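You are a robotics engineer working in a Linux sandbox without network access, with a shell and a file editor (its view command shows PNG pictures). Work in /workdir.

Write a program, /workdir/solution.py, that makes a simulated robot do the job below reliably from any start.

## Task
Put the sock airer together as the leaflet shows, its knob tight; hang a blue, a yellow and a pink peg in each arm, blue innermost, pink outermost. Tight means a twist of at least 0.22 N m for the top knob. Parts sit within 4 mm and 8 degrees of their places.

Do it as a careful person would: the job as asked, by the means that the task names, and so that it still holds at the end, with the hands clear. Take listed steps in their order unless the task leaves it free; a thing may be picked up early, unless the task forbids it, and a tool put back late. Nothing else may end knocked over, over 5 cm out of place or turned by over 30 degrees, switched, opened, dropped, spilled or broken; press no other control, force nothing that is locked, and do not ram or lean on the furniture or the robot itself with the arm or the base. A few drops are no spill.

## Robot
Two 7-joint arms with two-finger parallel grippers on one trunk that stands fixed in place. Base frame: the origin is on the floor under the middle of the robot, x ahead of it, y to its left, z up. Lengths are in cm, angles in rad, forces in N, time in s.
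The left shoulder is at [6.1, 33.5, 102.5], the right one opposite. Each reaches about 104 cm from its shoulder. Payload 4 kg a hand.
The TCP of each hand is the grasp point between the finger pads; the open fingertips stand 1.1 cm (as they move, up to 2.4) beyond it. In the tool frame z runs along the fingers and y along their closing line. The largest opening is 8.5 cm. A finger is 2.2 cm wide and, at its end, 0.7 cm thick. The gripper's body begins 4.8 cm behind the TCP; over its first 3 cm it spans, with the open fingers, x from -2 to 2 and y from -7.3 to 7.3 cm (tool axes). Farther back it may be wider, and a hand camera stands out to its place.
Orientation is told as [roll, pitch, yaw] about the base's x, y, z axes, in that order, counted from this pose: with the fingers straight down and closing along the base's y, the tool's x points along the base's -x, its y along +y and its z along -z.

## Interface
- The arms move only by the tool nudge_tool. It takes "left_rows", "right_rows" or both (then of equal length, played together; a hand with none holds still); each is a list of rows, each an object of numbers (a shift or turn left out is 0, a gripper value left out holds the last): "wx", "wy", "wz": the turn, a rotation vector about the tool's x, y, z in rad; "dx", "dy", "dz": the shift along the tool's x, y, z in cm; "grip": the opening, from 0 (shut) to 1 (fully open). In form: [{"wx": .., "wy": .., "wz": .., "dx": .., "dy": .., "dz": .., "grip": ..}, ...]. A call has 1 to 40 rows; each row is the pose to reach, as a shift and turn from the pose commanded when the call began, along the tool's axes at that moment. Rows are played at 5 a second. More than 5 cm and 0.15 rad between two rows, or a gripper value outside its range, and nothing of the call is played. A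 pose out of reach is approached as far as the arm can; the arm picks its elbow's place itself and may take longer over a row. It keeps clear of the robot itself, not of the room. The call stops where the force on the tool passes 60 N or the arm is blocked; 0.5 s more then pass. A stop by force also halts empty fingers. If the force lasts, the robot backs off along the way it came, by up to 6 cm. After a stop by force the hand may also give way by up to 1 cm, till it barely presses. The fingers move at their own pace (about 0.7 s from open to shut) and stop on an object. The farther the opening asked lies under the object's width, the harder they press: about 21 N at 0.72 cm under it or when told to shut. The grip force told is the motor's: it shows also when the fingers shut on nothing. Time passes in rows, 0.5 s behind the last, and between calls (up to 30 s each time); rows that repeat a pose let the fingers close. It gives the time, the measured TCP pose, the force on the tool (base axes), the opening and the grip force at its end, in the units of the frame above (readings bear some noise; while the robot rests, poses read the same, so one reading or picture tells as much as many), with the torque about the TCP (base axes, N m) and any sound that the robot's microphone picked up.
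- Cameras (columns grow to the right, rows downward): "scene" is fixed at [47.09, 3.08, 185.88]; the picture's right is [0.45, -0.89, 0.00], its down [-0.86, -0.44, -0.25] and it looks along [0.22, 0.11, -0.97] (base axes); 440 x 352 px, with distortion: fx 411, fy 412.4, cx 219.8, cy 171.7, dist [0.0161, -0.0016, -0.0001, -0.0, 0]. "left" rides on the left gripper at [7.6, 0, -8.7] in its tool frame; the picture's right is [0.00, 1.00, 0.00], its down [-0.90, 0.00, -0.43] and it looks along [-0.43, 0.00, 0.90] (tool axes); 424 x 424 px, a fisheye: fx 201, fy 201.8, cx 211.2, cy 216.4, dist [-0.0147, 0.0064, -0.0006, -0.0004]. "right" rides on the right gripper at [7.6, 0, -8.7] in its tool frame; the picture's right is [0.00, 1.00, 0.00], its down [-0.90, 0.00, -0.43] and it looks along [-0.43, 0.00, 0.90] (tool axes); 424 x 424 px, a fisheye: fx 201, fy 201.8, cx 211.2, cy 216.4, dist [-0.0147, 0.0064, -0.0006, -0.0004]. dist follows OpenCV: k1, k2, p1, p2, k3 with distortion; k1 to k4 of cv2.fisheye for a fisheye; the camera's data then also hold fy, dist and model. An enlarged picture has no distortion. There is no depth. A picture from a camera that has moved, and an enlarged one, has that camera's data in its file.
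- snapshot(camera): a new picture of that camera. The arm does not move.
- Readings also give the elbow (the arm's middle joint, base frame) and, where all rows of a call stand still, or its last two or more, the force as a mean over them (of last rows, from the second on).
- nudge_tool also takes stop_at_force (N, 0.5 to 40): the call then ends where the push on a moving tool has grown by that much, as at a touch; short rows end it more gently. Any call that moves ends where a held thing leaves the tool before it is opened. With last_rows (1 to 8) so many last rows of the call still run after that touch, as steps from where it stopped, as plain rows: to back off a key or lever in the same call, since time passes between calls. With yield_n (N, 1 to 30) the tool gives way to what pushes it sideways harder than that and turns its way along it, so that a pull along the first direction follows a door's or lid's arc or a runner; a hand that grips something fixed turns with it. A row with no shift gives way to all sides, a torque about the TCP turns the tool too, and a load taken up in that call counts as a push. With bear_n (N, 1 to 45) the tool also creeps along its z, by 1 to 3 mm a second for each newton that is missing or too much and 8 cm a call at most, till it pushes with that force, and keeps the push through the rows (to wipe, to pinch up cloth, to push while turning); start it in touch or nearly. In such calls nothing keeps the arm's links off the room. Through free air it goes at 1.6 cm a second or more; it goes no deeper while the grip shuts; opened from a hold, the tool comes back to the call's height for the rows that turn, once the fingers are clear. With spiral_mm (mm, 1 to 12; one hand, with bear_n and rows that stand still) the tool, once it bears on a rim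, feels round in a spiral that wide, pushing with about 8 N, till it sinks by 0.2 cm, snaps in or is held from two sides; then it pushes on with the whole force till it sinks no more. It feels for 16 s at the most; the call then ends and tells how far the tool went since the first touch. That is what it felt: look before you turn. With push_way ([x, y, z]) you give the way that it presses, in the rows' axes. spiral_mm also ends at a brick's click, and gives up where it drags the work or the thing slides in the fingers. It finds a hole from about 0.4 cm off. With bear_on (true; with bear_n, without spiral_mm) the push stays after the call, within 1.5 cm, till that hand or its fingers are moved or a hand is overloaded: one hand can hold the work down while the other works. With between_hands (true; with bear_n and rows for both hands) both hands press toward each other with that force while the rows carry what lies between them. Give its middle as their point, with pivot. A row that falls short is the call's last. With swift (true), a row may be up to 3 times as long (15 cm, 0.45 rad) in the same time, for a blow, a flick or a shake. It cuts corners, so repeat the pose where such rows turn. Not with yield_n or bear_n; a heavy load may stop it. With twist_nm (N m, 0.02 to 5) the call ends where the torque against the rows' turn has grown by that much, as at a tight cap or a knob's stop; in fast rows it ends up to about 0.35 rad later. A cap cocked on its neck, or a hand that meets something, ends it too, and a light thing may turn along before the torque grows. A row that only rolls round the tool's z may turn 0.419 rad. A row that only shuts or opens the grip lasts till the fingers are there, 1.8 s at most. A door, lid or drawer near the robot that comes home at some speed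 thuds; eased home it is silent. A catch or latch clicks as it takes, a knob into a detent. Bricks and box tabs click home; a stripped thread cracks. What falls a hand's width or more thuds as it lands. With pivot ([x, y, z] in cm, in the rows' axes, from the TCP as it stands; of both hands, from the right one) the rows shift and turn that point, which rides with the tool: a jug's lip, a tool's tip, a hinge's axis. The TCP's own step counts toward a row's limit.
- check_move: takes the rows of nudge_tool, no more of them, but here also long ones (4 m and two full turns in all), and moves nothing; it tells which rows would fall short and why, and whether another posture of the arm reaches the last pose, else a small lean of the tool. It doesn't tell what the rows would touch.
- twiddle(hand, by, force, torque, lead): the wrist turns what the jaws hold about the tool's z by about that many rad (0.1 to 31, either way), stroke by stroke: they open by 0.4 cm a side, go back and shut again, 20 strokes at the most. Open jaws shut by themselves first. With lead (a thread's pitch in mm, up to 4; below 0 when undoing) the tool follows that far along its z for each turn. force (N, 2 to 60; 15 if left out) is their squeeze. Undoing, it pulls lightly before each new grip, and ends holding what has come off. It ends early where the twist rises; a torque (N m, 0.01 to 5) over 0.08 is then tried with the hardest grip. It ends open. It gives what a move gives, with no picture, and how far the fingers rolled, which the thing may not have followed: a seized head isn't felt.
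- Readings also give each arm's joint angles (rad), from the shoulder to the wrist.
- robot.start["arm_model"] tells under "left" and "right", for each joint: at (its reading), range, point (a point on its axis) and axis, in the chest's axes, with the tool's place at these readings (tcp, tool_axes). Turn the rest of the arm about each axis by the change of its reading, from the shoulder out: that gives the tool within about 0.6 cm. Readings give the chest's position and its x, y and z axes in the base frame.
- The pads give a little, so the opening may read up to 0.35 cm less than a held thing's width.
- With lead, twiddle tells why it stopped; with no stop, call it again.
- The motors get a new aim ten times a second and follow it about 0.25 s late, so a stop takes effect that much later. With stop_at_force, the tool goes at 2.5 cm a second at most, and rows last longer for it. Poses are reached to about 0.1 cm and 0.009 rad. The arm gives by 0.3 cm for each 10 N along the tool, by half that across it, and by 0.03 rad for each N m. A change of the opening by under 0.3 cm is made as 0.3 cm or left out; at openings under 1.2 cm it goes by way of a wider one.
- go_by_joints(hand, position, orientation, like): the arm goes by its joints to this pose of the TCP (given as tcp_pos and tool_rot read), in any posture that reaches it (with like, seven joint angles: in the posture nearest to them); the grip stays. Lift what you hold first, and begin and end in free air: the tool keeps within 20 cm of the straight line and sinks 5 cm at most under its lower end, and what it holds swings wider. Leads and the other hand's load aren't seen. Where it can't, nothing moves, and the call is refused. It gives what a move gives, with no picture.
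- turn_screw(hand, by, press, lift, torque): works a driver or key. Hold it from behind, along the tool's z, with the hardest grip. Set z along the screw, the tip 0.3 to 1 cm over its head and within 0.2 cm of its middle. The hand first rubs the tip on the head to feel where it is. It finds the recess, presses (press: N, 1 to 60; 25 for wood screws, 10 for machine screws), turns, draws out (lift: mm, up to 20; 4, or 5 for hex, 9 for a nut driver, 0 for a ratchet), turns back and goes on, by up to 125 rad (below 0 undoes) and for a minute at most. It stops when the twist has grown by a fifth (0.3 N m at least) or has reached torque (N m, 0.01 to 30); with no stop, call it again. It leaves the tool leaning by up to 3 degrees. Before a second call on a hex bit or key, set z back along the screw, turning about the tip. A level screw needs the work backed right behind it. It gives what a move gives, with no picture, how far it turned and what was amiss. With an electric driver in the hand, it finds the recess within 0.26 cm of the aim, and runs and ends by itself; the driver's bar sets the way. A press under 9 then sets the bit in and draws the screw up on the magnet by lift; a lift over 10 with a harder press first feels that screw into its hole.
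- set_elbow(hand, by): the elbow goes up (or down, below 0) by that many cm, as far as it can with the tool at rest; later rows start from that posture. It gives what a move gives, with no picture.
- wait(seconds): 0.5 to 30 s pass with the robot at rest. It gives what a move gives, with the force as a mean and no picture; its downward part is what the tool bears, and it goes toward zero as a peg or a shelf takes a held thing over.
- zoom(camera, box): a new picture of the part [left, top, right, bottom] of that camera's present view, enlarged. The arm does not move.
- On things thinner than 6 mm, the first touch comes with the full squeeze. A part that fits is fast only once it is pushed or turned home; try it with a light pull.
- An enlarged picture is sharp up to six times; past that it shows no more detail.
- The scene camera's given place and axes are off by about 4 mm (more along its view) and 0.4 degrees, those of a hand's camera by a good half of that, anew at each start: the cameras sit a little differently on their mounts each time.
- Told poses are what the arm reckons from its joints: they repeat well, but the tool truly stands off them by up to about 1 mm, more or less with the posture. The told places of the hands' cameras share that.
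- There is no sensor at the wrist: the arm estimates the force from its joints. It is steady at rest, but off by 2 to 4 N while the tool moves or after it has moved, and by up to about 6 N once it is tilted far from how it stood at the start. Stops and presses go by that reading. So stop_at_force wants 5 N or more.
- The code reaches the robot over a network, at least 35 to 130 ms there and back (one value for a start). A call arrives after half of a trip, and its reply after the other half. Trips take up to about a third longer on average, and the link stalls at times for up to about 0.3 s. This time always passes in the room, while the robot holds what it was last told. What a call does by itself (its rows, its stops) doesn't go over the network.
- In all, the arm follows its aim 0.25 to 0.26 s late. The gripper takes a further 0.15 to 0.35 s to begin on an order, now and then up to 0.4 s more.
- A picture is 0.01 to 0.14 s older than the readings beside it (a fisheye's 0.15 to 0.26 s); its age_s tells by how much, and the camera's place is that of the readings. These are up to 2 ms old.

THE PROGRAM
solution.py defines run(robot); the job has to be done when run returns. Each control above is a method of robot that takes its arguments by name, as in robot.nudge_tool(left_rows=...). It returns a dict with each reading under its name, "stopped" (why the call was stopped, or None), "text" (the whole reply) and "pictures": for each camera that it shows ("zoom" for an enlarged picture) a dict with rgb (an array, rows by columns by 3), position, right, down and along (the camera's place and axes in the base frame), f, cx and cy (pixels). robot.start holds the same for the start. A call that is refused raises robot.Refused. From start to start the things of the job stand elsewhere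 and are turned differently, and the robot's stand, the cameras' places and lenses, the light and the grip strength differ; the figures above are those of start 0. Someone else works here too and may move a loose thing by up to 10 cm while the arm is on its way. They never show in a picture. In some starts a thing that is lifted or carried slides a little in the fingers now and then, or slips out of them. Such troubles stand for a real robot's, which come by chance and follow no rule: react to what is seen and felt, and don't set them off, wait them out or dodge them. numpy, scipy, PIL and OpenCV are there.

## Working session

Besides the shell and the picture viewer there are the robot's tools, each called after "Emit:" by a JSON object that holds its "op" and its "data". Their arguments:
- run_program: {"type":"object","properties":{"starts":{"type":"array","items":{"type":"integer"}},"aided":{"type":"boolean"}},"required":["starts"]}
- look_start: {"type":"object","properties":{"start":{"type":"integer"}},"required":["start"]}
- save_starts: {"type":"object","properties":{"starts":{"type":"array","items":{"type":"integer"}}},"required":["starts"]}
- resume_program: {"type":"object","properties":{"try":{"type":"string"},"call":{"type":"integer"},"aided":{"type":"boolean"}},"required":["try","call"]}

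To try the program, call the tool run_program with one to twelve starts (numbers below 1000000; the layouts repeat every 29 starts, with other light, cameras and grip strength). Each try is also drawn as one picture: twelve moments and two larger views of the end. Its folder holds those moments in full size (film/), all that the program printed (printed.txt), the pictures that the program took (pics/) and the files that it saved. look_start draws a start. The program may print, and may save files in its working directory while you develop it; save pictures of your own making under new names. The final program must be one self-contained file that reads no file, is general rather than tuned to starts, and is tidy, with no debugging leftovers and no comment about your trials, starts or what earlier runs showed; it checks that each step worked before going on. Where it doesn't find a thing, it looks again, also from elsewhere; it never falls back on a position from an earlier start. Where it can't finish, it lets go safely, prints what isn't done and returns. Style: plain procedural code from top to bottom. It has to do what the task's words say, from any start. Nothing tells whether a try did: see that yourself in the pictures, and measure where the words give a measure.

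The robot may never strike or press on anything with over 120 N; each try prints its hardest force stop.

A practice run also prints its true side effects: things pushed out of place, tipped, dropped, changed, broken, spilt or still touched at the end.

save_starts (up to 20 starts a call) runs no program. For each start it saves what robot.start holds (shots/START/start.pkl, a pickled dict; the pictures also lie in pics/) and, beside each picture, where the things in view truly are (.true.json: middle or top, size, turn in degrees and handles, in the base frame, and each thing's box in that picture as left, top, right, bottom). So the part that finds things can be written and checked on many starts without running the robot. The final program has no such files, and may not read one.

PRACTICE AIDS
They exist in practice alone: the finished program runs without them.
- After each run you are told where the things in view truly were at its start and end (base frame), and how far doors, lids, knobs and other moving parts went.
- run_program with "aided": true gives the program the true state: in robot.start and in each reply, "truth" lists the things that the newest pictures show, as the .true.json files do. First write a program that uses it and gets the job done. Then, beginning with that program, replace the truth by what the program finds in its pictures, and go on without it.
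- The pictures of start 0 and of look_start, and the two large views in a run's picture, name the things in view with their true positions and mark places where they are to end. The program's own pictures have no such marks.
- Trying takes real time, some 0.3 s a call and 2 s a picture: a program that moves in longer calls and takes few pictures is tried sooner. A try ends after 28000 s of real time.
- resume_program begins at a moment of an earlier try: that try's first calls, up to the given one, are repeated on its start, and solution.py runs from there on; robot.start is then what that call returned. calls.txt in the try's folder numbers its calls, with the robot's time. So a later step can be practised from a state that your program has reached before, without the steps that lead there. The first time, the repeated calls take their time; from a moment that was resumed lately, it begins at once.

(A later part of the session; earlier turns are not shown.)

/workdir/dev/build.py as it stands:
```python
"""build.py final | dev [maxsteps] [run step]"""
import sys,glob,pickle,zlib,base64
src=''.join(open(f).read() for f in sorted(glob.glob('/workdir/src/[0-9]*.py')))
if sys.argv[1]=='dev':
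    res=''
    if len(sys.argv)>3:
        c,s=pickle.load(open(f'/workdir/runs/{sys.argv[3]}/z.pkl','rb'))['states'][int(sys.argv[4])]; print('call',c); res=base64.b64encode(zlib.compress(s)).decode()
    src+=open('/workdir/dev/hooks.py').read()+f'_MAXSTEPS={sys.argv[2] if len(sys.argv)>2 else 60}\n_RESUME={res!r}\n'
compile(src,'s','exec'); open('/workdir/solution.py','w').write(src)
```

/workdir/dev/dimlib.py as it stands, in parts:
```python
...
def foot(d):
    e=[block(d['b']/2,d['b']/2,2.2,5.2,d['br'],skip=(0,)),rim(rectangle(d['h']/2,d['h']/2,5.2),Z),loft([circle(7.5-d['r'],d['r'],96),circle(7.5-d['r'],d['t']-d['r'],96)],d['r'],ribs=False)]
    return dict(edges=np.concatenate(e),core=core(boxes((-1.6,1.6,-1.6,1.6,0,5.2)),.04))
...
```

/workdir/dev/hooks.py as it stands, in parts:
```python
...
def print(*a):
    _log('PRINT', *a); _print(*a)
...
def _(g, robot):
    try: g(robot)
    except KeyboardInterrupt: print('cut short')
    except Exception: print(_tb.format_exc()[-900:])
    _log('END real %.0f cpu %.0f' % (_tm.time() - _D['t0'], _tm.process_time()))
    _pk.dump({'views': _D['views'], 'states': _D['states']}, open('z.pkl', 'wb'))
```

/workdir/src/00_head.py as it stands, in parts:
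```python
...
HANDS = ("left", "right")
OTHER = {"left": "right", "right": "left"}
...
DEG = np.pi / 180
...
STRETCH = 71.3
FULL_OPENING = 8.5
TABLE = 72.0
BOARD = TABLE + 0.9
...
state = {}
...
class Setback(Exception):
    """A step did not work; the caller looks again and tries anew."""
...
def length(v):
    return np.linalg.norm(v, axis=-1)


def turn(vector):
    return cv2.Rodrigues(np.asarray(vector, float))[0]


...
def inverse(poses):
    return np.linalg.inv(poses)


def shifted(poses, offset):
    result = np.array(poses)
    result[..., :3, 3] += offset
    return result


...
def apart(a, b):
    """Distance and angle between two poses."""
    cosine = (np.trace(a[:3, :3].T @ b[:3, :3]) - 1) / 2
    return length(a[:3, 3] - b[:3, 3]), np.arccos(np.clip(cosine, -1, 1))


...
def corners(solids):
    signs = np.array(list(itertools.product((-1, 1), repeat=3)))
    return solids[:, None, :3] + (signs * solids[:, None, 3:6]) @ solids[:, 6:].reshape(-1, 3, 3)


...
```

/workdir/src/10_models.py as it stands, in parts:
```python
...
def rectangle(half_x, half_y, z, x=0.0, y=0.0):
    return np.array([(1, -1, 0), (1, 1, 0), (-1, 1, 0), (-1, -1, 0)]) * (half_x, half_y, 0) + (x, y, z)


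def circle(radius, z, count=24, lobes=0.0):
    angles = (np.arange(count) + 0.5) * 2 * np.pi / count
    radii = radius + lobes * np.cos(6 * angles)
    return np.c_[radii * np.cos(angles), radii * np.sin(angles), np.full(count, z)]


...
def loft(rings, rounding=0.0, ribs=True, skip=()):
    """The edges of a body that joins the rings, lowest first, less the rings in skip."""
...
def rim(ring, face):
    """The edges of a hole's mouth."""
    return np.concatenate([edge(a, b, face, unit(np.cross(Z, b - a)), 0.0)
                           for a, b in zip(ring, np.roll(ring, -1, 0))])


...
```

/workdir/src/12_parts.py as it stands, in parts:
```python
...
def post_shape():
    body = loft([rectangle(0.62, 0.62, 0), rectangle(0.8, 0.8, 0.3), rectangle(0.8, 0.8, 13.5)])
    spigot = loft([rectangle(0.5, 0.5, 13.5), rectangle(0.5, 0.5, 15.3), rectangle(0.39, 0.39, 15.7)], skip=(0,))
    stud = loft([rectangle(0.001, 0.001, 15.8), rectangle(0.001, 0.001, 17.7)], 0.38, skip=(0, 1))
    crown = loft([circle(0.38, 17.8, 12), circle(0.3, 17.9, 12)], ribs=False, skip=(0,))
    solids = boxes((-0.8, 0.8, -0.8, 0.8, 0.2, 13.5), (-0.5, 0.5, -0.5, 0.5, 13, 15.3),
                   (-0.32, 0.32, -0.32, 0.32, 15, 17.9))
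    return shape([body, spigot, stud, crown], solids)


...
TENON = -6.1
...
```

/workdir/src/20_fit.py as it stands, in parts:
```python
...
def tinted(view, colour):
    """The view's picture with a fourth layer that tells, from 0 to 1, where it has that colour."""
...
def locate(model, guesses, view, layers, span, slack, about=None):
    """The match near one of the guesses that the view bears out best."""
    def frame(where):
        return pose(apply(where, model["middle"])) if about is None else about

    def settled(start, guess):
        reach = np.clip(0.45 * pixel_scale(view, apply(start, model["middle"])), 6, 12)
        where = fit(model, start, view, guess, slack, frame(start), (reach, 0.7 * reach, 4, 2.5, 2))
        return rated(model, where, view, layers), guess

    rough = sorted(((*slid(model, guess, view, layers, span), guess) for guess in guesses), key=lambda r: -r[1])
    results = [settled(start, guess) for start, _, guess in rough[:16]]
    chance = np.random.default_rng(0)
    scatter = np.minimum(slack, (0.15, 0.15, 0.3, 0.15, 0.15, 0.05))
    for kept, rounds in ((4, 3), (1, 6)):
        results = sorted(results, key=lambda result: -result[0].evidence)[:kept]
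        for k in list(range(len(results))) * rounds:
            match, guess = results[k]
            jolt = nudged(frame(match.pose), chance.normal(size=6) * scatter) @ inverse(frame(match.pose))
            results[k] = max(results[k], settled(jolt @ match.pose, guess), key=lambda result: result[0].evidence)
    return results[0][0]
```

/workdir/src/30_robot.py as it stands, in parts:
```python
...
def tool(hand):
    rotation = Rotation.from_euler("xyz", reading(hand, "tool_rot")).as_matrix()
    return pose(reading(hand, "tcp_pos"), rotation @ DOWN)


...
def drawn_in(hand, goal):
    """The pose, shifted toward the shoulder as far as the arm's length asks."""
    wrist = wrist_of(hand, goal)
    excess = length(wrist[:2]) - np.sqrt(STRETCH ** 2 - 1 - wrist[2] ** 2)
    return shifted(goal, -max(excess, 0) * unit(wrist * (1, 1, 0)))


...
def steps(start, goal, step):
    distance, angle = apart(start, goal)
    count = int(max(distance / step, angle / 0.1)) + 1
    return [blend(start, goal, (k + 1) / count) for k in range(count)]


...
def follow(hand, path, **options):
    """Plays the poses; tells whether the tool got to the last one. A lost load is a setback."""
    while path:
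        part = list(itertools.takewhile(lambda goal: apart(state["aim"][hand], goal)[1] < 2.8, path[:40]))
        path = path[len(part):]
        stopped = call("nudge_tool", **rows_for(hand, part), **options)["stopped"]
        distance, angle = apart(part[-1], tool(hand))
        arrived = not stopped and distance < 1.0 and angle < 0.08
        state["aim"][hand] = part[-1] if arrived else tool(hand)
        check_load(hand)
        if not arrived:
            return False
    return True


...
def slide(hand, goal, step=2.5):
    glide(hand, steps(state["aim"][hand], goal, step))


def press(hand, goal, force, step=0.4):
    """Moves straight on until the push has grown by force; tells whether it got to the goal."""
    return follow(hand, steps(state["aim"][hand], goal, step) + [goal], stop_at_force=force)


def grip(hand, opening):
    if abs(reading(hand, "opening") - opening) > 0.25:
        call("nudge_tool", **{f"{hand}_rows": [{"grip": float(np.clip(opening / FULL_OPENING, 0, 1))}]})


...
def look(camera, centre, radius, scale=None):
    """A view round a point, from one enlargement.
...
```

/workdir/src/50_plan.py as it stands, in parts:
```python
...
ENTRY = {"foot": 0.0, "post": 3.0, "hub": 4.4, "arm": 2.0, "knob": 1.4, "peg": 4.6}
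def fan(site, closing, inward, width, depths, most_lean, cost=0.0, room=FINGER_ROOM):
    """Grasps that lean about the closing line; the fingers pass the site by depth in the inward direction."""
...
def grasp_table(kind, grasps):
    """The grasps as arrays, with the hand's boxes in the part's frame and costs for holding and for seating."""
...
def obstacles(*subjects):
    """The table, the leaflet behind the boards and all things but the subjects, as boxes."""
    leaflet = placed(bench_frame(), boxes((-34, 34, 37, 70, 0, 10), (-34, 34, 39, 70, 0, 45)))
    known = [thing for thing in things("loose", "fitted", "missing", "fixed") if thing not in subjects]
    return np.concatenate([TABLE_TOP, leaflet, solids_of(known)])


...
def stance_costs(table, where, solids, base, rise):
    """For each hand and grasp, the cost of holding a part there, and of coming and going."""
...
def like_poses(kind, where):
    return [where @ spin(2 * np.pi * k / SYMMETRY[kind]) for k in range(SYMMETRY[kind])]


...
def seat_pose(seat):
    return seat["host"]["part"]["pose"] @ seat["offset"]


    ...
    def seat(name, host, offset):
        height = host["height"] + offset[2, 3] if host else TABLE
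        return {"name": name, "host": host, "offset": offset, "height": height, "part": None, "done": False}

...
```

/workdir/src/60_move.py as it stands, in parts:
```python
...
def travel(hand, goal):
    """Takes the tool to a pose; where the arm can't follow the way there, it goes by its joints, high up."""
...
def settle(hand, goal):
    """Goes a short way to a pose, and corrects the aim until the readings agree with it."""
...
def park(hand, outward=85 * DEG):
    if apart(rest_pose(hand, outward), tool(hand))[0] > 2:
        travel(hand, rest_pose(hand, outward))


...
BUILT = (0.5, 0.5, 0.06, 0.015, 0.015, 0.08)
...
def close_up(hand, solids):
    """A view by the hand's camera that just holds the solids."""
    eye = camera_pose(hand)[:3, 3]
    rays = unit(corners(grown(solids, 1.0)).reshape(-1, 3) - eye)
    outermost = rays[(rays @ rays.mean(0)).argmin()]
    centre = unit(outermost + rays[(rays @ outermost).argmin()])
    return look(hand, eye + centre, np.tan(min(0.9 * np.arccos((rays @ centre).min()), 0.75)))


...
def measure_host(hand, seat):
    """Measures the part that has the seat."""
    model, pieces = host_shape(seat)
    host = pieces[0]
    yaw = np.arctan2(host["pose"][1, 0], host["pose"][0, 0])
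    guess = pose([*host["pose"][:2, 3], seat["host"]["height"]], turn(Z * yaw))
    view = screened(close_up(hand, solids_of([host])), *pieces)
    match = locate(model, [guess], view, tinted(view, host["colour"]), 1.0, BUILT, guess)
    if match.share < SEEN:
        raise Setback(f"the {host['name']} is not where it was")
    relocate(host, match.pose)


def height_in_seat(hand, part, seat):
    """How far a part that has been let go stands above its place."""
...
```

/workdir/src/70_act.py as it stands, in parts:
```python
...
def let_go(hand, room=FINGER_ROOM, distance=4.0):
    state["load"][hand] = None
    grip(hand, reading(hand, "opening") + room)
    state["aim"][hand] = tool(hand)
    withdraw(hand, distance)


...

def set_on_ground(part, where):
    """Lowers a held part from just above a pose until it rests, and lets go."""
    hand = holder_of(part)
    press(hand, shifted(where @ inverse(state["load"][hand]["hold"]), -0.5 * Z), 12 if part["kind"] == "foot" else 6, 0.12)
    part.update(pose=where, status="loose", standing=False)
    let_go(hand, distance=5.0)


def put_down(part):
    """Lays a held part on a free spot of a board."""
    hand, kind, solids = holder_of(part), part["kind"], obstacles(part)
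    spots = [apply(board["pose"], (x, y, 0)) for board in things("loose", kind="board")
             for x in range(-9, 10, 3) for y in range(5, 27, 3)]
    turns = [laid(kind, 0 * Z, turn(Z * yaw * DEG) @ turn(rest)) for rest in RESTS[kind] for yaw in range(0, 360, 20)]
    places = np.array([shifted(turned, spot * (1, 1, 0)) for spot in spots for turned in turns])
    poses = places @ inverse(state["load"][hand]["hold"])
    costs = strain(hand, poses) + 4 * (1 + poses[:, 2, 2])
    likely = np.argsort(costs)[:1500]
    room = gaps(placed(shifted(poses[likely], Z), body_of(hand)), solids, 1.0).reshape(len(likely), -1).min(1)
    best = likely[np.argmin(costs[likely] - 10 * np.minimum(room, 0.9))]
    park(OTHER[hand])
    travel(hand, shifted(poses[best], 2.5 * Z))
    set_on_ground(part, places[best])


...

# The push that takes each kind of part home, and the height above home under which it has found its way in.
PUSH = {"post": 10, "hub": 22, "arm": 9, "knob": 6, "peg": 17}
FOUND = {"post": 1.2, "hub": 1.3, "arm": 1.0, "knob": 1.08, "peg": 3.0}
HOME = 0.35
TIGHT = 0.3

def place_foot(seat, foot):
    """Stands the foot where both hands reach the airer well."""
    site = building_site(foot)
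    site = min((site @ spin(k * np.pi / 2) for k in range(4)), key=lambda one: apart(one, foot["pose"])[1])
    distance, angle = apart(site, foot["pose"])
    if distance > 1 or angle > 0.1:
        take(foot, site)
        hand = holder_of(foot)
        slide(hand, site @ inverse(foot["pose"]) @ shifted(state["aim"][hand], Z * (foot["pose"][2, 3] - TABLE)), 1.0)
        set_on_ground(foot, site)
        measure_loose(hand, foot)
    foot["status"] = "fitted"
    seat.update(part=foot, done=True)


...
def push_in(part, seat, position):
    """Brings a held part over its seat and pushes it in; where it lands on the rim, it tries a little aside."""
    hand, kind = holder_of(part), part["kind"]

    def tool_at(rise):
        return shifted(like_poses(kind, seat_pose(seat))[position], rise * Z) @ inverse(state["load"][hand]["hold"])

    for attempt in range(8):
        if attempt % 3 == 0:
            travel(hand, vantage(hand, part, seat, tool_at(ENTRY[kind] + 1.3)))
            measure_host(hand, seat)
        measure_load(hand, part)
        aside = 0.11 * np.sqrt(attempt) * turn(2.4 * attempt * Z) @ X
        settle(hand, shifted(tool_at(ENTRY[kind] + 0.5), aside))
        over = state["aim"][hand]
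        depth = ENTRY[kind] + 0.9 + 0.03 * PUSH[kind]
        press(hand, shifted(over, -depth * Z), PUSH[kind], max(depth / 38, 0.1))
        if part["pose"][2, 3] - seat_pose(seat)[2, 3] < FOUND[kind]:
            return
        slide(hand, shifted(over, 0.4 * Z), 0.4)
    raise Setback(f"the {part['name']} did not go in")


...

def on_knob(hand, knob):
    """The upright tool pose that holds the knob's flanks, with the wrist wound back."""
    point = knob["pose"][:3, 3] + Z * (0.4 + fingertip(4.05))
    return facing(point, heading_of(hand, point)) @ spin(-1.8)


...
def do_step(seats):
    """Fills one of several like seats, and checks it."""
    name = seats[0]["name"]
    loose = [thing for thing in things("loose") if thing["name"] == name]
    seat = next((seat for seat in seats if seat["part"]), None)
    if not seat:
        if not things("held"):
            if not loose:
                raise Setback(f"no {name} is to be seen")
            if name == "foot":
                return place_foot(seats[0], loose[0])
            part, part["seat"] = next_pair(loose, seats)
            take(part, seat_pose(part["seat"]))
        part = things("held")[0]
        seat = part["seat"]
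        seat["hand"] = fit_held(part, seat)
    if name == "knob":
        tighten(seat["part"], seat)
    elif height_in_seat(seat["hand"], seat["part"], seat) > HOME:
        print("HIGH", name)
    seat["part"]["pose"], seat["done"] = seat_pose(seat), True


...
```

View /workdir/pics/a.png

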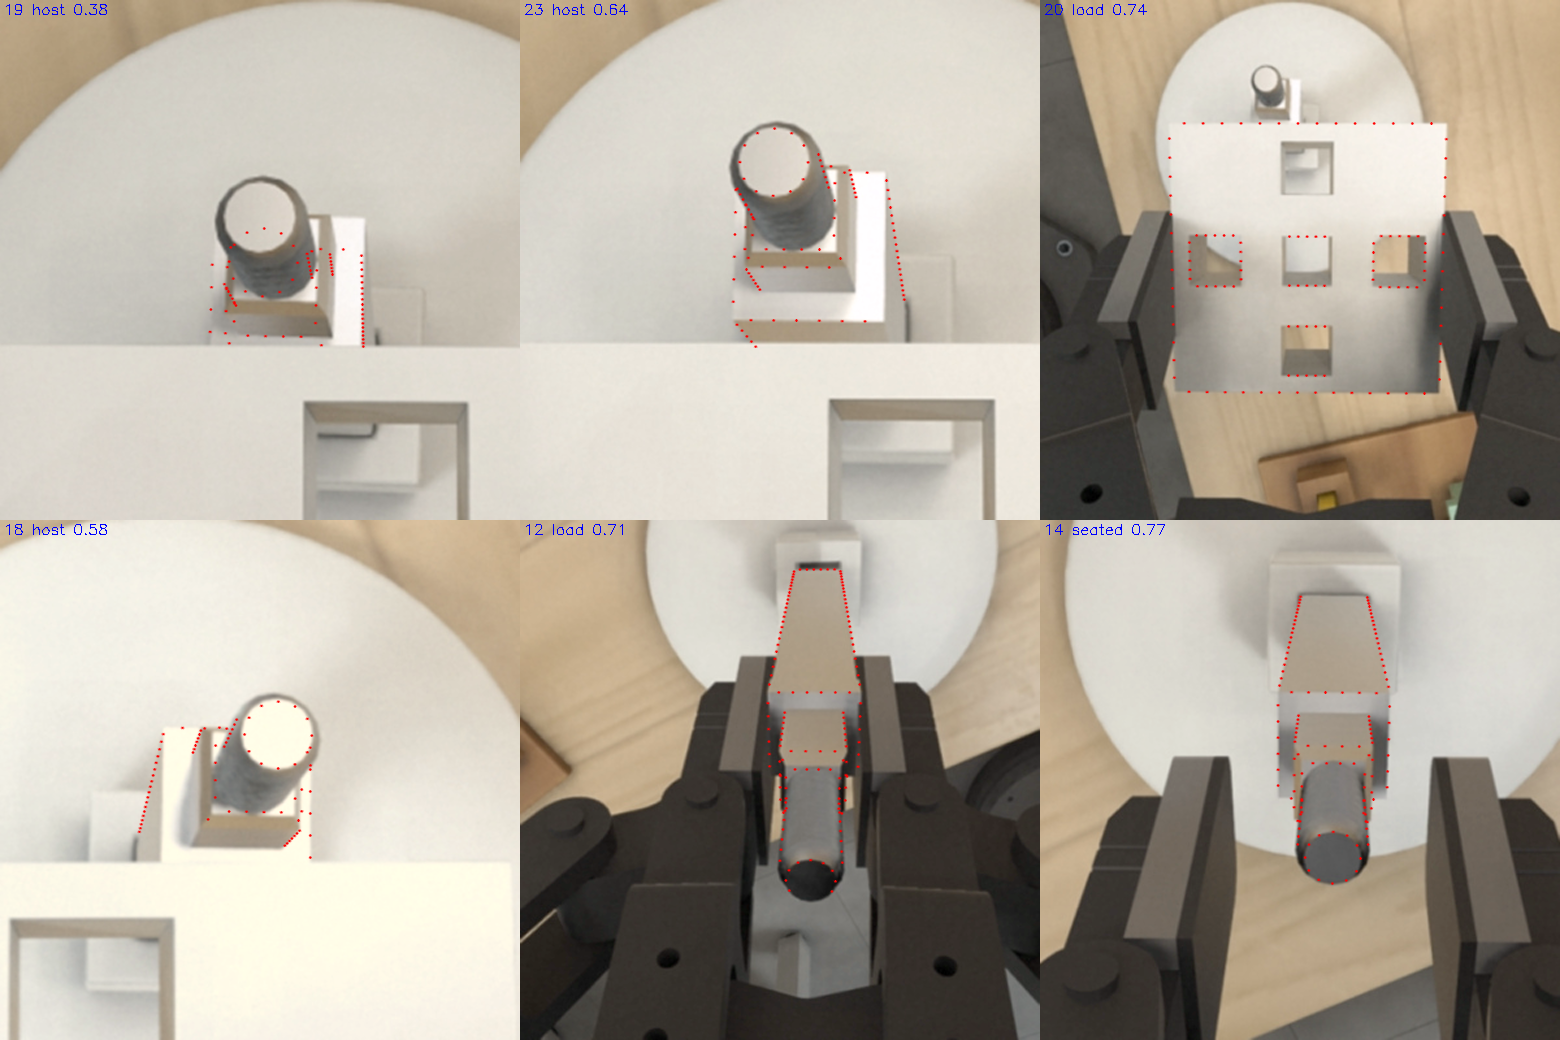

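```bash
cd /workdir && cat > dev/ed.py <<'E'
import glob
def sub(a,b,n=1):
    fs=[f for f in sorted(glob.glob('/workdir/src/[0-9]*.py'))+['/workdir/dev/hooks.py'] if a in open(f).read()]
    assert len(fs)==1,(fs,a); s=open(fs[0]).read(); assert s.count(a)==n,(s.count(a),a); open(fs[0],'w').write(s.replace(a,b))
def func(name,new):
    import re
    for f in sorted(glob.glob('/workdir/src/[0-9]*.py')):
        s=open(f).read(); m=re.search(r'^def %s\(.*?(?=\n\n\n|\n*\Z)'%name,s,re.S|re.M)
        if m:
            new=new.strip('\n'); open(f,'w').write(s[:m.start()]+new+s[m.end()+(0 if new else 3):]); return
    raise KeyError(name)
E
python - <<'E'
import sys; sys.path.insert(0,'dev')
from ed import *
sub('''    crown = loft([circle(0.38, 17.8, 12), circle(0.3, 17.9, 12)], ribs=False, skip=(0,))''','''    crown = loft([circle(0.38, 17, 12), circle(0.38, 17.8, 12), circle(0.3, 17.9, 12)], ribs=False, skip=(0,))''')
sub('''[body, spigot, stud, crown]''','''[body, rim(rectangle(0.5, 0.5, 13.5)[::-1], Z), spigot, stud, crown]''')
sub('''for start, _, guess in rough[:16]]''','''for start, _, guess in rough[:16]] + [settled(guesses[0], guesses[0])]''')
sub('''        arrived = not stopped and distance < 1.0 and angle < 0.08''','''        leeway = 1 + GIVE * options.get("stop_at_force", 0)
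        arrived = not stopped and distance < leeway and angle < 0.08 * leeway''')
sub('''FULL_OPENING = 8.5
''','''GIVE = 0.08  # how far the arm yields to each newton
FULL_OPENING = 8.5
''')
func('press','''
def press(hand, goal, force, step=0.4):
    """Moves straight toward a pose until the push has grown by force, and then eases off."""
    if follow(hand, steps(state["aim"][hand], goal, step) + [goal], stop_at_force=force):
        if apart(goal, tool(hand))[0] > 0.25:
            follow(hand, [tool(hand)] * 2)
''')
sub('''np.tan(min(0.9 * np.arccos((rays @ centre).min()), 0.75)))''','''np.tan(np.clip(0.9 * np.arccos((rays @ centre).min()), least, 0.75)))''')
sub('''    return look(hand, eye + centre,''','''    least = 3.8 / length(corners(solids) - eye).min()
    return look(hand, eye + centre,''')
sub('''    host = pieces[0]
''','''    host, slender = pieces[0], pieces[0]["kind"] == "post"
    if slender:
        measure_host(hand, seat["host"])
''')
sub('''tinted(view, host["colour"]), 1.0, BUILT''','''tinted(view, host["colour"]), 0.2 if slender else 1.0, BUILT''')
func('set_on_ground','')
sub('''    set_on_ground(part, places[best])
''','''    press(hand, shifted(poses[best], -0.6 * Z), 6, 0.2)
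    part.update(pose=places[best], status="loose", standing=False)
    let_go(hand)
''')
sub('''        slide(hand, site @ inverse(foot["pose"]) @ shifted(state["aim"][hand], Z * (foot["pose"][2, 3] - TABLE)), 1.0)
        set_on_ground(foot, site)
''','''        goal = site @ inverse(state["load"][hand]["hold"])
        slide(hand, shifted(goal, 0.6 * Z), 1.0)
        slide(hand, goal)
        foot.update(pose=site, status="loose")
        let_go(hand)
''')
sub('''"""Stands the foot where both hands reach the airer well."""''','''"""Slides the foot to where both hands reach the airer well."""''')
sub('''        depth = ENTRY[kind] + 0.9 + 0.03 * PUSH[kind]
        press(hand, shifted(over, -depth * Z), PUSH[kind], max(depth / 38, 0.1))
        if part["pose"][2, 3] - seat_pose(seat)[2, 3] < FOUND[kind]:
            return
''','''        push(TOUCH)
        if rise() < ENTRY[kind] - 0.3 and PUSH[kind] > TOUCH:
            push(PUSH[kind])
        if rise() < FOUND[kind]:
            return
''')
sub('''    def tool_at(rise):
        return shifted(like_poses(kind, seat_pose(seat))[position], rise * Z) @ inverse(state["load"][hand]["hold"])
''','''    def tool_at(height):
        return shifted(like_poses(kind, seat_pose(seat))[position], height * Z) @ inverse(state["load"][hand]["hold"])

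    def rise():
        return part["pose"][2, 3] - seat_pose(seat)[2, 3]

    def push(force):
        depth = max(rise(), 0) + 0.5 + GIVE * force
        press(hand, shifted(state["aim"][hand], -depth * Z), force, max(depth / 38, 0.2))
''')
sub('''PUSH = {"post": 10, "hub": 22, "arm": 9, "knob": 6, "peg": 17}''','''TOUCH = 7
PUSH = {"post": 12, "hub": 24, "arm": 10, "knob": TOUCH, "peg": 17}''')
sub('''# The push that takes each kind of part home, and the height above home under which it has found its way in.
TOUCH = 7
''','''TOUCH = 7
# The push that takes each kind of part home, and the height above home under which it has found its way in.
''')
sub('''def on_knob(''','''def tamp(part, seat):
    """Presses on a part with the fingertips; gives the hand, which stays above it."""
    kind = part["kind"]
    crown, opening = CROWNS[kind]
    ways = [fan(crown, turn(Z * angle * DEG) @ X, -Z, opening, [0.1], 30, room=0) for angle in range(0, 180, 30)]
    table = grasp_table(kind, sum(ways, []))
    costs = stance_costs(table, seat_pose(seat), obstacles(part), table["seating"], 5)
    side, best = np.unravel_index(costs.argmin(), costs.shape)
    hand, way, force = HANDS[side], table["poses"][best], max(1.2 * PUSH[kind], 20)
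    park(OTHER[hand])
    travel(hand, drawn_in(hand, shifted(part["pose"] @ way, 3 * Z)))
    grip(hand, 6.0)
    rise = height_in_seat(hand, part, seat)
    grip(hand, opening)
    settle(hand, shifted(part["pose"] @ way, Z))
    over = state["aim"][hand]
    press(hand, shifted(over, -(1.3 + rise + GIVE * force) * Z), force, 0.25)
    slide(hand, drawn_in(hand, shifted(over, 2 * Z)), 1.0)
    grip(hand, 6.0)
    return hand


def check_home(hand, part, seat):
    """Makes sure that a part sits all the way down; hand is that which is above it, if any."""
    if not hand or height_in_seat(hand, part, seat) > HOME:
        if height_in_seat(tamp(part, seat), part, seat) > HOME:
            raise Setback(f"the {part['name']} does not go home")


def on_knob(''')
sub('''HOME = 0.35
''','''# Where the fingertips may press on each kind of part, and how far apart.
CROWNS = {"post": (17.9 * Z, 0.0), "hub": (1.1 * Z, 3.0), "arm": (TENON * X + 0.4 * Z, 0.0), "peg": (0 * Z, 0.0)}
HOME = 0.35
''')
sub('''    seat = next((seat for seat in seats if seat["part"]), None)
''','''    hand, seat = None, next((seat for seat in seats if seat["part"]), None)
''')
sub('''seat["hand"] = fit_held''','''hand = fit_held''')
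sub('''    elif height_in_seat(seat["hand"], seat["part"], seat) > HOME:
        print("HIGH", name)
''','''    else:
        check_home(hand, seat["part"], seat)
''')
sub("format_exc()[-900:]","format_exc()[-400:]")
E
python dev/build.py dev 32; rm -rf runs/018*/pics
```

```text
(no output)
```

Emit:
{"op": "run_program", "data": {"starts": [1,2,4,5,0,7], "aided": true}}

```text
start 1: the program ran to its end; ended at 1874 s after 1144 calls; force stops 0; side effects: airer clip is still touched; picture: runs/019_start1/film.png
truly, at the start (base frame, cm): airer foot middle [78.5, 14.6, 74.6], turned -59.0 degrees; square post middle [83.0, 41.6, 81.8], turned -80.0 degrees; square hub middle [80.3, -11.8, 74.0], turned -82.0 degrees; slotted arm middle [66.7, 46.5, 74.7], turned -80.0 degrees; slotted arm middle [74.1, 45.3, 74.7], turned 85.0 degrees; slotted arm middle [65.0, -14.4, 74.7], turned -92.0 degrees; slotted arm middle [70.5, -14.6, 74.7], turned -92.0 degrees; pink airer peg middle [57.9, 52.7, 75.9], turned -80.0 degrees; blue airer peg middle [58.7, 48.6, 75.9], turned -80.0 degrees; yellow airer peg middle [59.4, 44.4, 75.9], turned -80.0 degrees; yellow airer peg middle [60.2, 40.3, 75.9], turned -80.0 degrees; pink airer peg middle [60.9, 36.2, 75.9], turned -80.0 degrees; blue airer peg middle [61.7, 32.0, 75.9], turned -80.0 degrees; yellow airer peg middle [57.8, -6.3, 75.9], turned -92.0 degrees; pink airer peg middle [57.6, -10.5, 75.9], turned -92.0 degrees; blue airer peg middle [57.4, -14.7, 75.9], turned -92.0 degrees
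truly, at the end (base frame, cm): airer foot middle [61.7, 13.0, 74.6], turned -26.0 degrees; square post middle [54.5, 0.6, 77.6], turned 175.0 degrees; square hub middle [57.1, 4.6, 80.6], turned -62.0 degrees; slotted arm middle [54.0, 10.6, 76.2], turned 121.0 degrees; slotted arm middle [63.8, 4.3, 76.2], turned -6.0 degrees; slotted arm middle [60.5, -0.6, 85.6], turned -60.0 degrees; slotted arm middle [50.7, 5.7, 85.4], turned 173.0 degrees; pink airer peg middle [57.9, 52.7, 75.9], turned -80.0 degrees; blue airer peg middle [62.3, 4.3, 77.2], turned 175.0 degrees; yellow airer peg middle [59.4, 44.4, 75.9], turned -80.0 degrees; yellow airer peg middle [60.2, 40.3, 75.9], turned -80.0 degrees; pink airer peg middle [60.9, 36.2, 75.9], turned -80.0 degrees; blue airer peg middle [54.7, 9.2, 77.2], turned 121.0 degrees; yellow airer peg middle [57.8, -6.3, 75.9], turned -92.0 degrees; pink airer peg middle [57.6, -10.5, 75.9], turned -92.0 degrees; blue airer peg middle [61.2, 2.0, 86.2], turned 50.0 degrees
Trying again: the arm did not go in.
Trying again: the arm did not go in.
Trying again: the blue peg is not in its place.
Trying again: the arm is not where it was.
Trying again: the arm is not where it was.
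Trying again: the arm is not where it was.
Trying again: the arm is not where it was.
Trying again: the arm is not where it was.
Trying again: the arm is not where it was.
Trying again: the arm is not where it was.
Trying again: the arm is not where it was.
Trying again: the arm is not where it was.
Trying again: the arm is not where it was.
Trying again: the arm is not where it was.
Trying again: the arm is not where it was.
Trying again: the arm is not where it was.
Trying again: the arm is not where it was.
Trying again: the arm is not where it was.
Trying again: the arm is not where it was.
Trying again: the arm is not where it was.
Trying again: the arm is not where it was.
Trying again: the arm is not where it was.
cut short

start 2: the program ran to its end; ended at 1098 s after 923 calls; force stops 0; side effects: airer arm on the floor; picture: runs/019_start2/film.png
truly, at the start (base frame, cm): airer foot middle [67.0, 12.6, 74.6], turned -79.0 degrees; square post middle [79.8, 38.3, 81.8], turned -90.0 degrees; square hub middle [80.8, -12.5, 74.0], turned -80.0 degrees; slotted arm middle [69.0, 49.4, 74.7], turned 144.0 degrees; slotted arm middle [72.8, 36.7, 73.4], turned 56.0 degrees; slotted arm middle [65.6, -15.7, 74.7], turned -90.0 degrees; slotted arm middle [82.5, -28.8, 72.9], turned -168.0 degrees; pink airer peg middle [57.2, 53.9, 75.9], turned -90.0 degrees; blue airer peg middle [57.2, 49.7, 75.9], turned -90.0 degrees; yellow airer peg middle [57.1, 45.5, 75.9], turned -90.0 degrees; yellow airer peg middle [57.1, 41.3, 75.9], turned -90.0 degrees; pink airer peg middle [57.1, 37.1, 75.9], turned -90.0 degrees; blue airer peg middle [57.1, 32.9, 75.9], turned -90.0 degrees; yellow airer peg middle [58.1, -8.0, 75.9], turned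 -90.0 degrees; pink airer peg middle [58.1, -12.2, 75.9], turned -90.0 degrees; blue airer peg middle [58.1, -16.4, 75.9], turned -90.0 degrees
truly, at the end (base frame, cm): airer foot middle [60.5, 12.4, 74.6], turned -105.0 degrees; square post middle [60.6, 12.4, 83.2], turned -105.0 degrees; square hub middle [60.7, 12.4, 88.8], turned -15.0 degrees; slotted arm middle [62.9, 20.1, 89.2], turned 75.0 degrees; slotted arm middle [68.5, 10.2, 89.0], turned -15.0 degrees; slotted arm middle [58.6, 4.6, 89.2], turned -105.0 degrees; slotted arm middle [25.7, 5.9, 1.4], turned 93.0 degrees; pink airer peg middle [57.2, 53.9, 75.9], turned -90.0 degrees; blue airer peg middle [57.2, 49.7, 75.9], turned -90.0 degrees; yellow airer peg middle [57.1, 45.5, 75.9], turned -90.0 degrees; yellow airer peg middle [57.1, 41.3, 75.9], turned -90.0 degrees; pink airer peg middle [57.1, 37.1, 75.9], turned -90.0 degrees; blue airer peg middle [57.1, 32.9, 75.9], turned -90.0 degrees; yellow airer peg middle [58.1, -8.0, 75.9], turned -90.0 degrees; pink airer peg middle [58.1, -12.2, 75.9], turned -90.0 degrees; blue airer peg middle [58.1, -16.4, 75.9], turned -90.0 degrees
Trying again: the arm is not in its place.
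Trying again: no arm is to be seen.
Trying again: no arm is to be seen.
Trying again: no arm is to be seen.
Trying again: no arm is to be seen.
Trying again: no arm is to be seen.
Trying again: no arm is to be seen.
Trying again: no arm is to be seen.
Not done: arm, knob, blue peg, blue peg, blue peg, blue peg, yellow peg, yellow peg, yellow peg, yellow peg, pink peg, pink peg, pink peg, pink peg

start 4: the program ran to its end; ended at 497 s after 408 calls; force stops 0; side effects: none; picture: runs/019_start4/film.png
truly, at the start (base frame, cm): airer foot middle [71.8, 9.8, 74.6], turned -2.0 degrees; square post middle [79.1, 36.9, 81.8], turned -99.0 degrees; square hub middle [81.6, -12.8, 74.0], turned -80.0 degrees; slotted arm middle [64.9, 32.0, 73.4], turned -2.0 degrees; slotted arm middle [67.6, 46.2, 74.7], turned 126.0 degrees; slotted arm middle [66.4, -16.0, 74.7], turned -90.0 degrees; slotted arm middle [71.9, -16.1, 74.7], turned -90.0 degrees; pink airer peg middle [59.2, 55.8, 75.9], turned -99.0 degrees; blue airer peg middle [58.6, 51.7, 75.9], turned -99.0 degrees; yellow airer peg middle [57.9, 47.6, 75.9], turned -99.0 degrees; yellow airer peg middle [57.2, 43.4, 75.9], turned -99.0 degrees; pink airer peg middle [56.5, 39.3, 75.9], turned -99.0 degrees; blue airer peg middle [55.8, 35.1, 75.9], turned -99.0 degrees; yellow airer peg middle [58.9, -8.3, 75.9], turned -90.0 degrees; pink airer peg middle [58.9, -12.5, 75.9], turned -90.0 degrees; blue airer peg middle [58.9, -16.7, 75.9], turned -90.0 degrees
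truly, at the end (base frame, cm): airer foot middle [61.5, 13.0, 74.6], turned -20.0 degrees; square post middle [62.5, 28.3, 72.8], turned -102.0 degrees; square hub middle [81.6, -12.8, 74.0], turned -80.0 degrees; slotted arm middle [64.9, 32.0, 73.4], turned -2.0 degrees; slotted arm middle [67.6, 46.2, 74.7], turned 126.0 degrees; slotted arm middle [66.4, -16.0, 74.7], turned -90.0 degrees; slotted arm middle [71.9, -16.1, 74.7], turned -90.0 degrees; pink airer peg middle [59.2, 55.8, 75.9], turned -99.0 degrees; blue airer peg middle [58.6, 51.7, 75.9], turned -99.0 degrees; yellow airer peg middle [57.9, 47.6, 75.9], turned -99.0 degrees; yellow airer peg middle [57.2, 43.4, 75.9], turned -99.0 degrees; pink airer peg middle [56.5, 39.3, 75.9], turned -99.0 degrees; blue airer peg middle [55.8, 35.1, 75.9], turned -99.0 degrees; yellow airer peg middle [58.9, -8.3, 75.9], turned -90.0 degrees; pink airer peg middle [58.9, -12.5, 75.9], turned -90.0 degrees; blue airer peg middle [58.9, -16.7, 75.9], turned -90.0 degrees
Trying again: the foot is not where it was.
Trying again: the post left the left hand.
Trying again: the post is not where it was.
Trying again: the post is not where it was.
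Trying again: the post is not where it was.
Trying again: the post is not where it was.
Trying again: the post is not where it was.
Trying again: the post is not where it was.
Trying again: the post is not where it was.
Not done: post, hub, arm, arm, arm, arm, knob, blue peg, blue peg, blue peg, blue peg, yellow peg, yellow peg, yellow peg, yellow peg, pink peg, pink peg, pink peg, pink peg

start 5: the program ran to its end; ended at 697 s after 509 calls; force stops 0; side effects: none; picture: runs/019_start5/film.png
truly, at the start (base frame, cm): airer foot middle [68.2, 9.6, 74.6], turned -88.0 degrees; square post middle [80.3, 36.9, 81.8], turned -101.0 degrees; square hub middle [79.7, -11.5, 74.0], turned 179.0 degrees; slotted arm middle [67.2, 31.5, 72.9], turned 130.0 degrees; slotted arm middle [66.0, 51.6, 74.7], turned -94.0 degrees; slotted arm middle [64.5, -20.9, 74.6], turned 79.0 degrees; slotted arm middle [71.2, -22.9, 73.9], turned -97.0 degrees; pink airer peg middle [60.9, 56.4, 75.9], turned -101.0 degrees; blue airer peg middle [60.1, 52.2, 75.9], turned -101.0 degrees; yellow airer peg middle [59.3, 48.1, 75.9], turned -101.0 degrees; yellow airer peg middle [58.5, 44.0, 75.9], turned -101.0 degrees; pink airer peg middle [57.7, 39.9, 75.9], turned -101.0 degrees; blue airer peg middle [57.0, 35.7, 75.9], turned -101.0 degrees; yellow airer peg middle [58.1, -8.0, 75.9], turned -90.0 degrees; pink airer peg middle [58.1, -12.2, 75.9], turned -90.0 degrees; blue airer peg middle [58.1, -16.4, 75.9], turned -90.0 degrees
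truly, at the end (base frame, cm): airer foot middle [61.5, 13.5, 74.6], turned -110.0 degrees; square post middle [64.5, 21.8, 82.0], turned -111.0 degrees; square hub middle [66.4, 26.4, 84.7], turned -110.0 degrees; slotted arm middle [74.1, 24.0, 84.7], turned -20.0 degrees; slotted arm middle [68.1, 31.1, 78.3], turned 70.0 degrees; slotted arm middle [59.1, 29.9, 84.8], turned 158.0 degrees; slotted arm middle [69.6, -27.5, 73.4], turned -179.0 degrees; pink airer peg middle [60.8, 56.4, 75.9], turned -101.0 degrees; blue airer peg middle [60.1, 52.2, 75.9], turned -101.0 degrees; yellow airer peg middle [59.3, 48.1, 75.9], turned -101.0 degrees; yellow airer peg middle [58.5, 44.0, 75.9], turned -101.0 degrees; pink airer peg middle [57.7, 39.9, 75.9], turned -101.0 degrees; blue airer peg middle [57.0, 35.7, 75.9], turned -101.0 degrees; yellow airer peg middle [58.1, -8.0, 75.9], turned -90.0 degrees; pink airer peg middle [58.1, -12.2, 75.9], turned -90.0 degrees; blue airer peg middle [58.1, -16.4, 75.9], turned -90.0 degrees
Trying again: the hub is not where it was.
Trying again: the hub is not where it was.
Trying again: the hub is not where it was.
Trying again: the hub is not where it was.
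Trying again: the hub is not where it was.
Trying again: the hub is not where it was.
Trying again: the hub is not where it was.
Trying again: the hub is not where it was.
Not done: arm, knob, blue peg, blue peg, blue peg, blue peg, yellow peg, yellow peg, yellow peg, yellow peg, pink peg, pink peg, pink peg, pink peg

start 0: the program ran to its end; ended at 22 s after 30 calls; force stops 0; side effects: none; picture: runs/019_start0/film.png
truly, at the start (base frame, cm): airer foot middle [71.9, 19.2, 74.6], turned 10.0 degrees; square post middle [83.2, 40.9, 81.8], turned -87.0 degrees; square hub middle [78.1, -11.8, 74.0], turned -5.0 degrees; slotted arm middle [67.6, 47.9, 74.7], turned -87.0 degrees; slotted arm middle [73.1, 48.2, 74.7], turned -87.0 degrees; slotted arm middle [71.1, -14.5, 74.7], turned -100.0 degrees; slotted arm middle [72.6, -30.1, 73.3], turned -148.0 degrees; pink airer peg middle [59.7, 55.2, 75.9], turned -87.0 degrees; blue airer peg middle [59.9, 51.0, 75.9], turned -87.0 degrees; yellow airer peg middle [60.2, 46.8, 75.9], turned -87.0 degrees; yellow airer peg middle [60.4, 42.6, 75.9], turned -87.0 degrees; pink airer peg middle [60.6, 38.4, 75.9], turned -87.0 degrees; blue airer peg middle [60.8, 34.2, 75.9], turned -87.0 degrees; yellow airer peg middle [60.0, -7.4, 75.9], turned -90.0 degrees; pink airer peg middle [60.0, -11.6, 75.9], turned -90.0 degrees; blue airer peg middle [60.0, -15.8, 75.9], turned -90.0 degrees
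truly, at the end (base frame, cm): airer foot middle [71.9, 19.2, 74.6], turned 10.0 degrees; square post middle [83.2, 40.9, 81.8], turned -87.0 degrees; square hub middle [78.1, -11.8, 74.0], turned -5.0 degrees; slotted arm middle [67.6, 47.9, 74.7], turned -87.0 degrees; slotted arm middle [73.1, 48.2, 74.7], turned -87.0 degrees; slotted arm middle [71.1, -14.5, 74.7], turned -100.0 degrees; slotted arm middle [72.6, -30.1, 73.3], turned -148.0 degrees; pink airer peg middle [59.7, 55.2, 75.9], turned -87.0 degrees; blue airer peg middle [59.9, 51.0, 75.9], turned -87.0 degrees; yellow airer peg middle [60.2, 46.8, 75.9], turned -87.0 degrees; yellow airer peg middle [60.4, 42.6, 75.9], turned -87.0 degrees; pink airer peg middle [60.6, 38.4, 75.9], turned -87.0 degrees; blue airer peg middle [60.8, 34.2, 75.9], turned -87.0 degrees; yellow airer peg middle [60.0, -7.4, 75.9], turned -90.0 degrees; pink airer peg middle [60.0, -11.6, 75.9], turned -90.0 degrees; blue airer peg middle [60.0, -15.8, 75.9], turned -90.0 degrees
8, in <lambda>
    globals()[name] = lambda *a, **k: f(g, *a, **k)
                                      ~^^^^^^^^^^^^
  File "solution.py", line 1911, in _
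    if not _RESUME: return g(*a)
                           ~^^^^
  File "solution.py", line 1758, in get_ready
    raise Setback("the boards with the parts are not to be seen")
<run_path>.Setback: the boards with the parts are not to be seen

start 7: the program ran to its end; ended at 2477 s after 1789 calls; force stops 0; side effects: none; picture: runs/019_start7/film.png
truly, at the start (base frame, cm): airer foot middle [72.7, 15.2, 74.6], turned -69.0 degrees; square post middle [80.2, 44.8, 81.8], turned -91.0 degrees; square hub middle [79.0, -5.4, 74.0], turned -76.0 degrees; slotted arm middle [70.2, 43.0, 73.4], turned -141.0 degrees; slotted arm middle [74.2, 60.5, 72.9], turned -62.0 degrees; slotted arm middle [81.3, -22.5, 72.9], turned -173.0 degrees; slotted arm middle [65.8, -16.2, 74.6], turned 45.0 degrees; pink airer peg middle [57.7, 60.5, 75.9], turned -91.0 degrees; blue airer peg middle [57.6, 56.3, 75.9], turned -91.0 degrees; yellow airer peg middle [57.6, 52.1, 75.9], turned -91.0 degrees; yellow airer peg middle [57.5, 47.9, 75.9], turned -91.0 degrees; pink airer peg middle [57.5, 43.7, 75.9], turned -91.0 degrees; blue airer peg middle [57.4, 39.5, 75.9], turned -91.0 degrees; yellow airer peg middle [56.0, -2.7, 75.9], turned -86.0 degrees; pink airer peg middle [56.3, -6.8, 75.9], turned -86.0 degrees; blue airer peg middle [56.6, -11.0, 75.9], turned -86.0 degrees
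truly, at the end (base frame, cm): airer foot middle [62.2, 18.4, 74.6], turned -101.0 degrees; square post middle [62.2, 18.4, 83.1], turned -101.0 degrees; square hub middle [62.2, 18.4, 88.8], turned -12.0 degrees; slotted arm middle [63.9, 26.2, 89.3], turned 78.0 degrees; slotted arm middle [70.0, 16.7, 89.3], turned -12.0 degrees; slotted arm middle [54.3, 19.9, 89.3], turned 169.0 degrees; slotted arm middle [60.5, 10.5, 89.3], turned -102.0 degrees; pink airer peg middle [49.2, 20.8, 89.1], turned 169.0 degrees; blue airer peg middle [60.9, 12.3, 89.1], turned 77.0 degrees; yellow airer peg middle [73.0, 16.0, 91.8], turned 163.0 degrees; yellow airer peg middle [52.7, 20.2, 89.1], turned 169.0 degrees; pink airer peg middle [57.5, 43.7, 75.9], turned -91.0 degrees; blue airer peg middle [63.5, 24.4, 89.1], turned -102.0 degrees; yellow airer peg middle [64.2, 27.9, 89.1], turned 78.0 degrees; pink airer peg middle [65.0, 31.3, 89.1], turned 78.0 degrees; blue airer peg middle [68.2, 17.1, 89.1], turned -12.0 degrees
Trying again: the blue peg does not go home.
Trying again: the blue peg does not go home.
Trying again: the blue peg does not go home.
Trying again: the blue peg does not go home.
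Trying again: the blue peg does not go home.
Trying again: the blue peg does not go home.
Trying again: the blue peg does not go home.
Trying again: the blue peg does not go home.
Trying again: the yellow peg is not in its place.
Trying again: the yellow peg is not in its place.
Trying again: no yellow peg is to be seen.
Trying again: the yellow peg is not where it was.
Trying again: the yellow peg is not where it was.
Trying again: the yellow peg is not where it was.
Trying again: the yellow peg is not where it was.
Trying again: the yellow peg is not where it was.
Trying again: the yellow peg is not where it was.
Trying again: the yellow peg is not where it was.
Trying again: the pink peg is not in its place.
cut short
```

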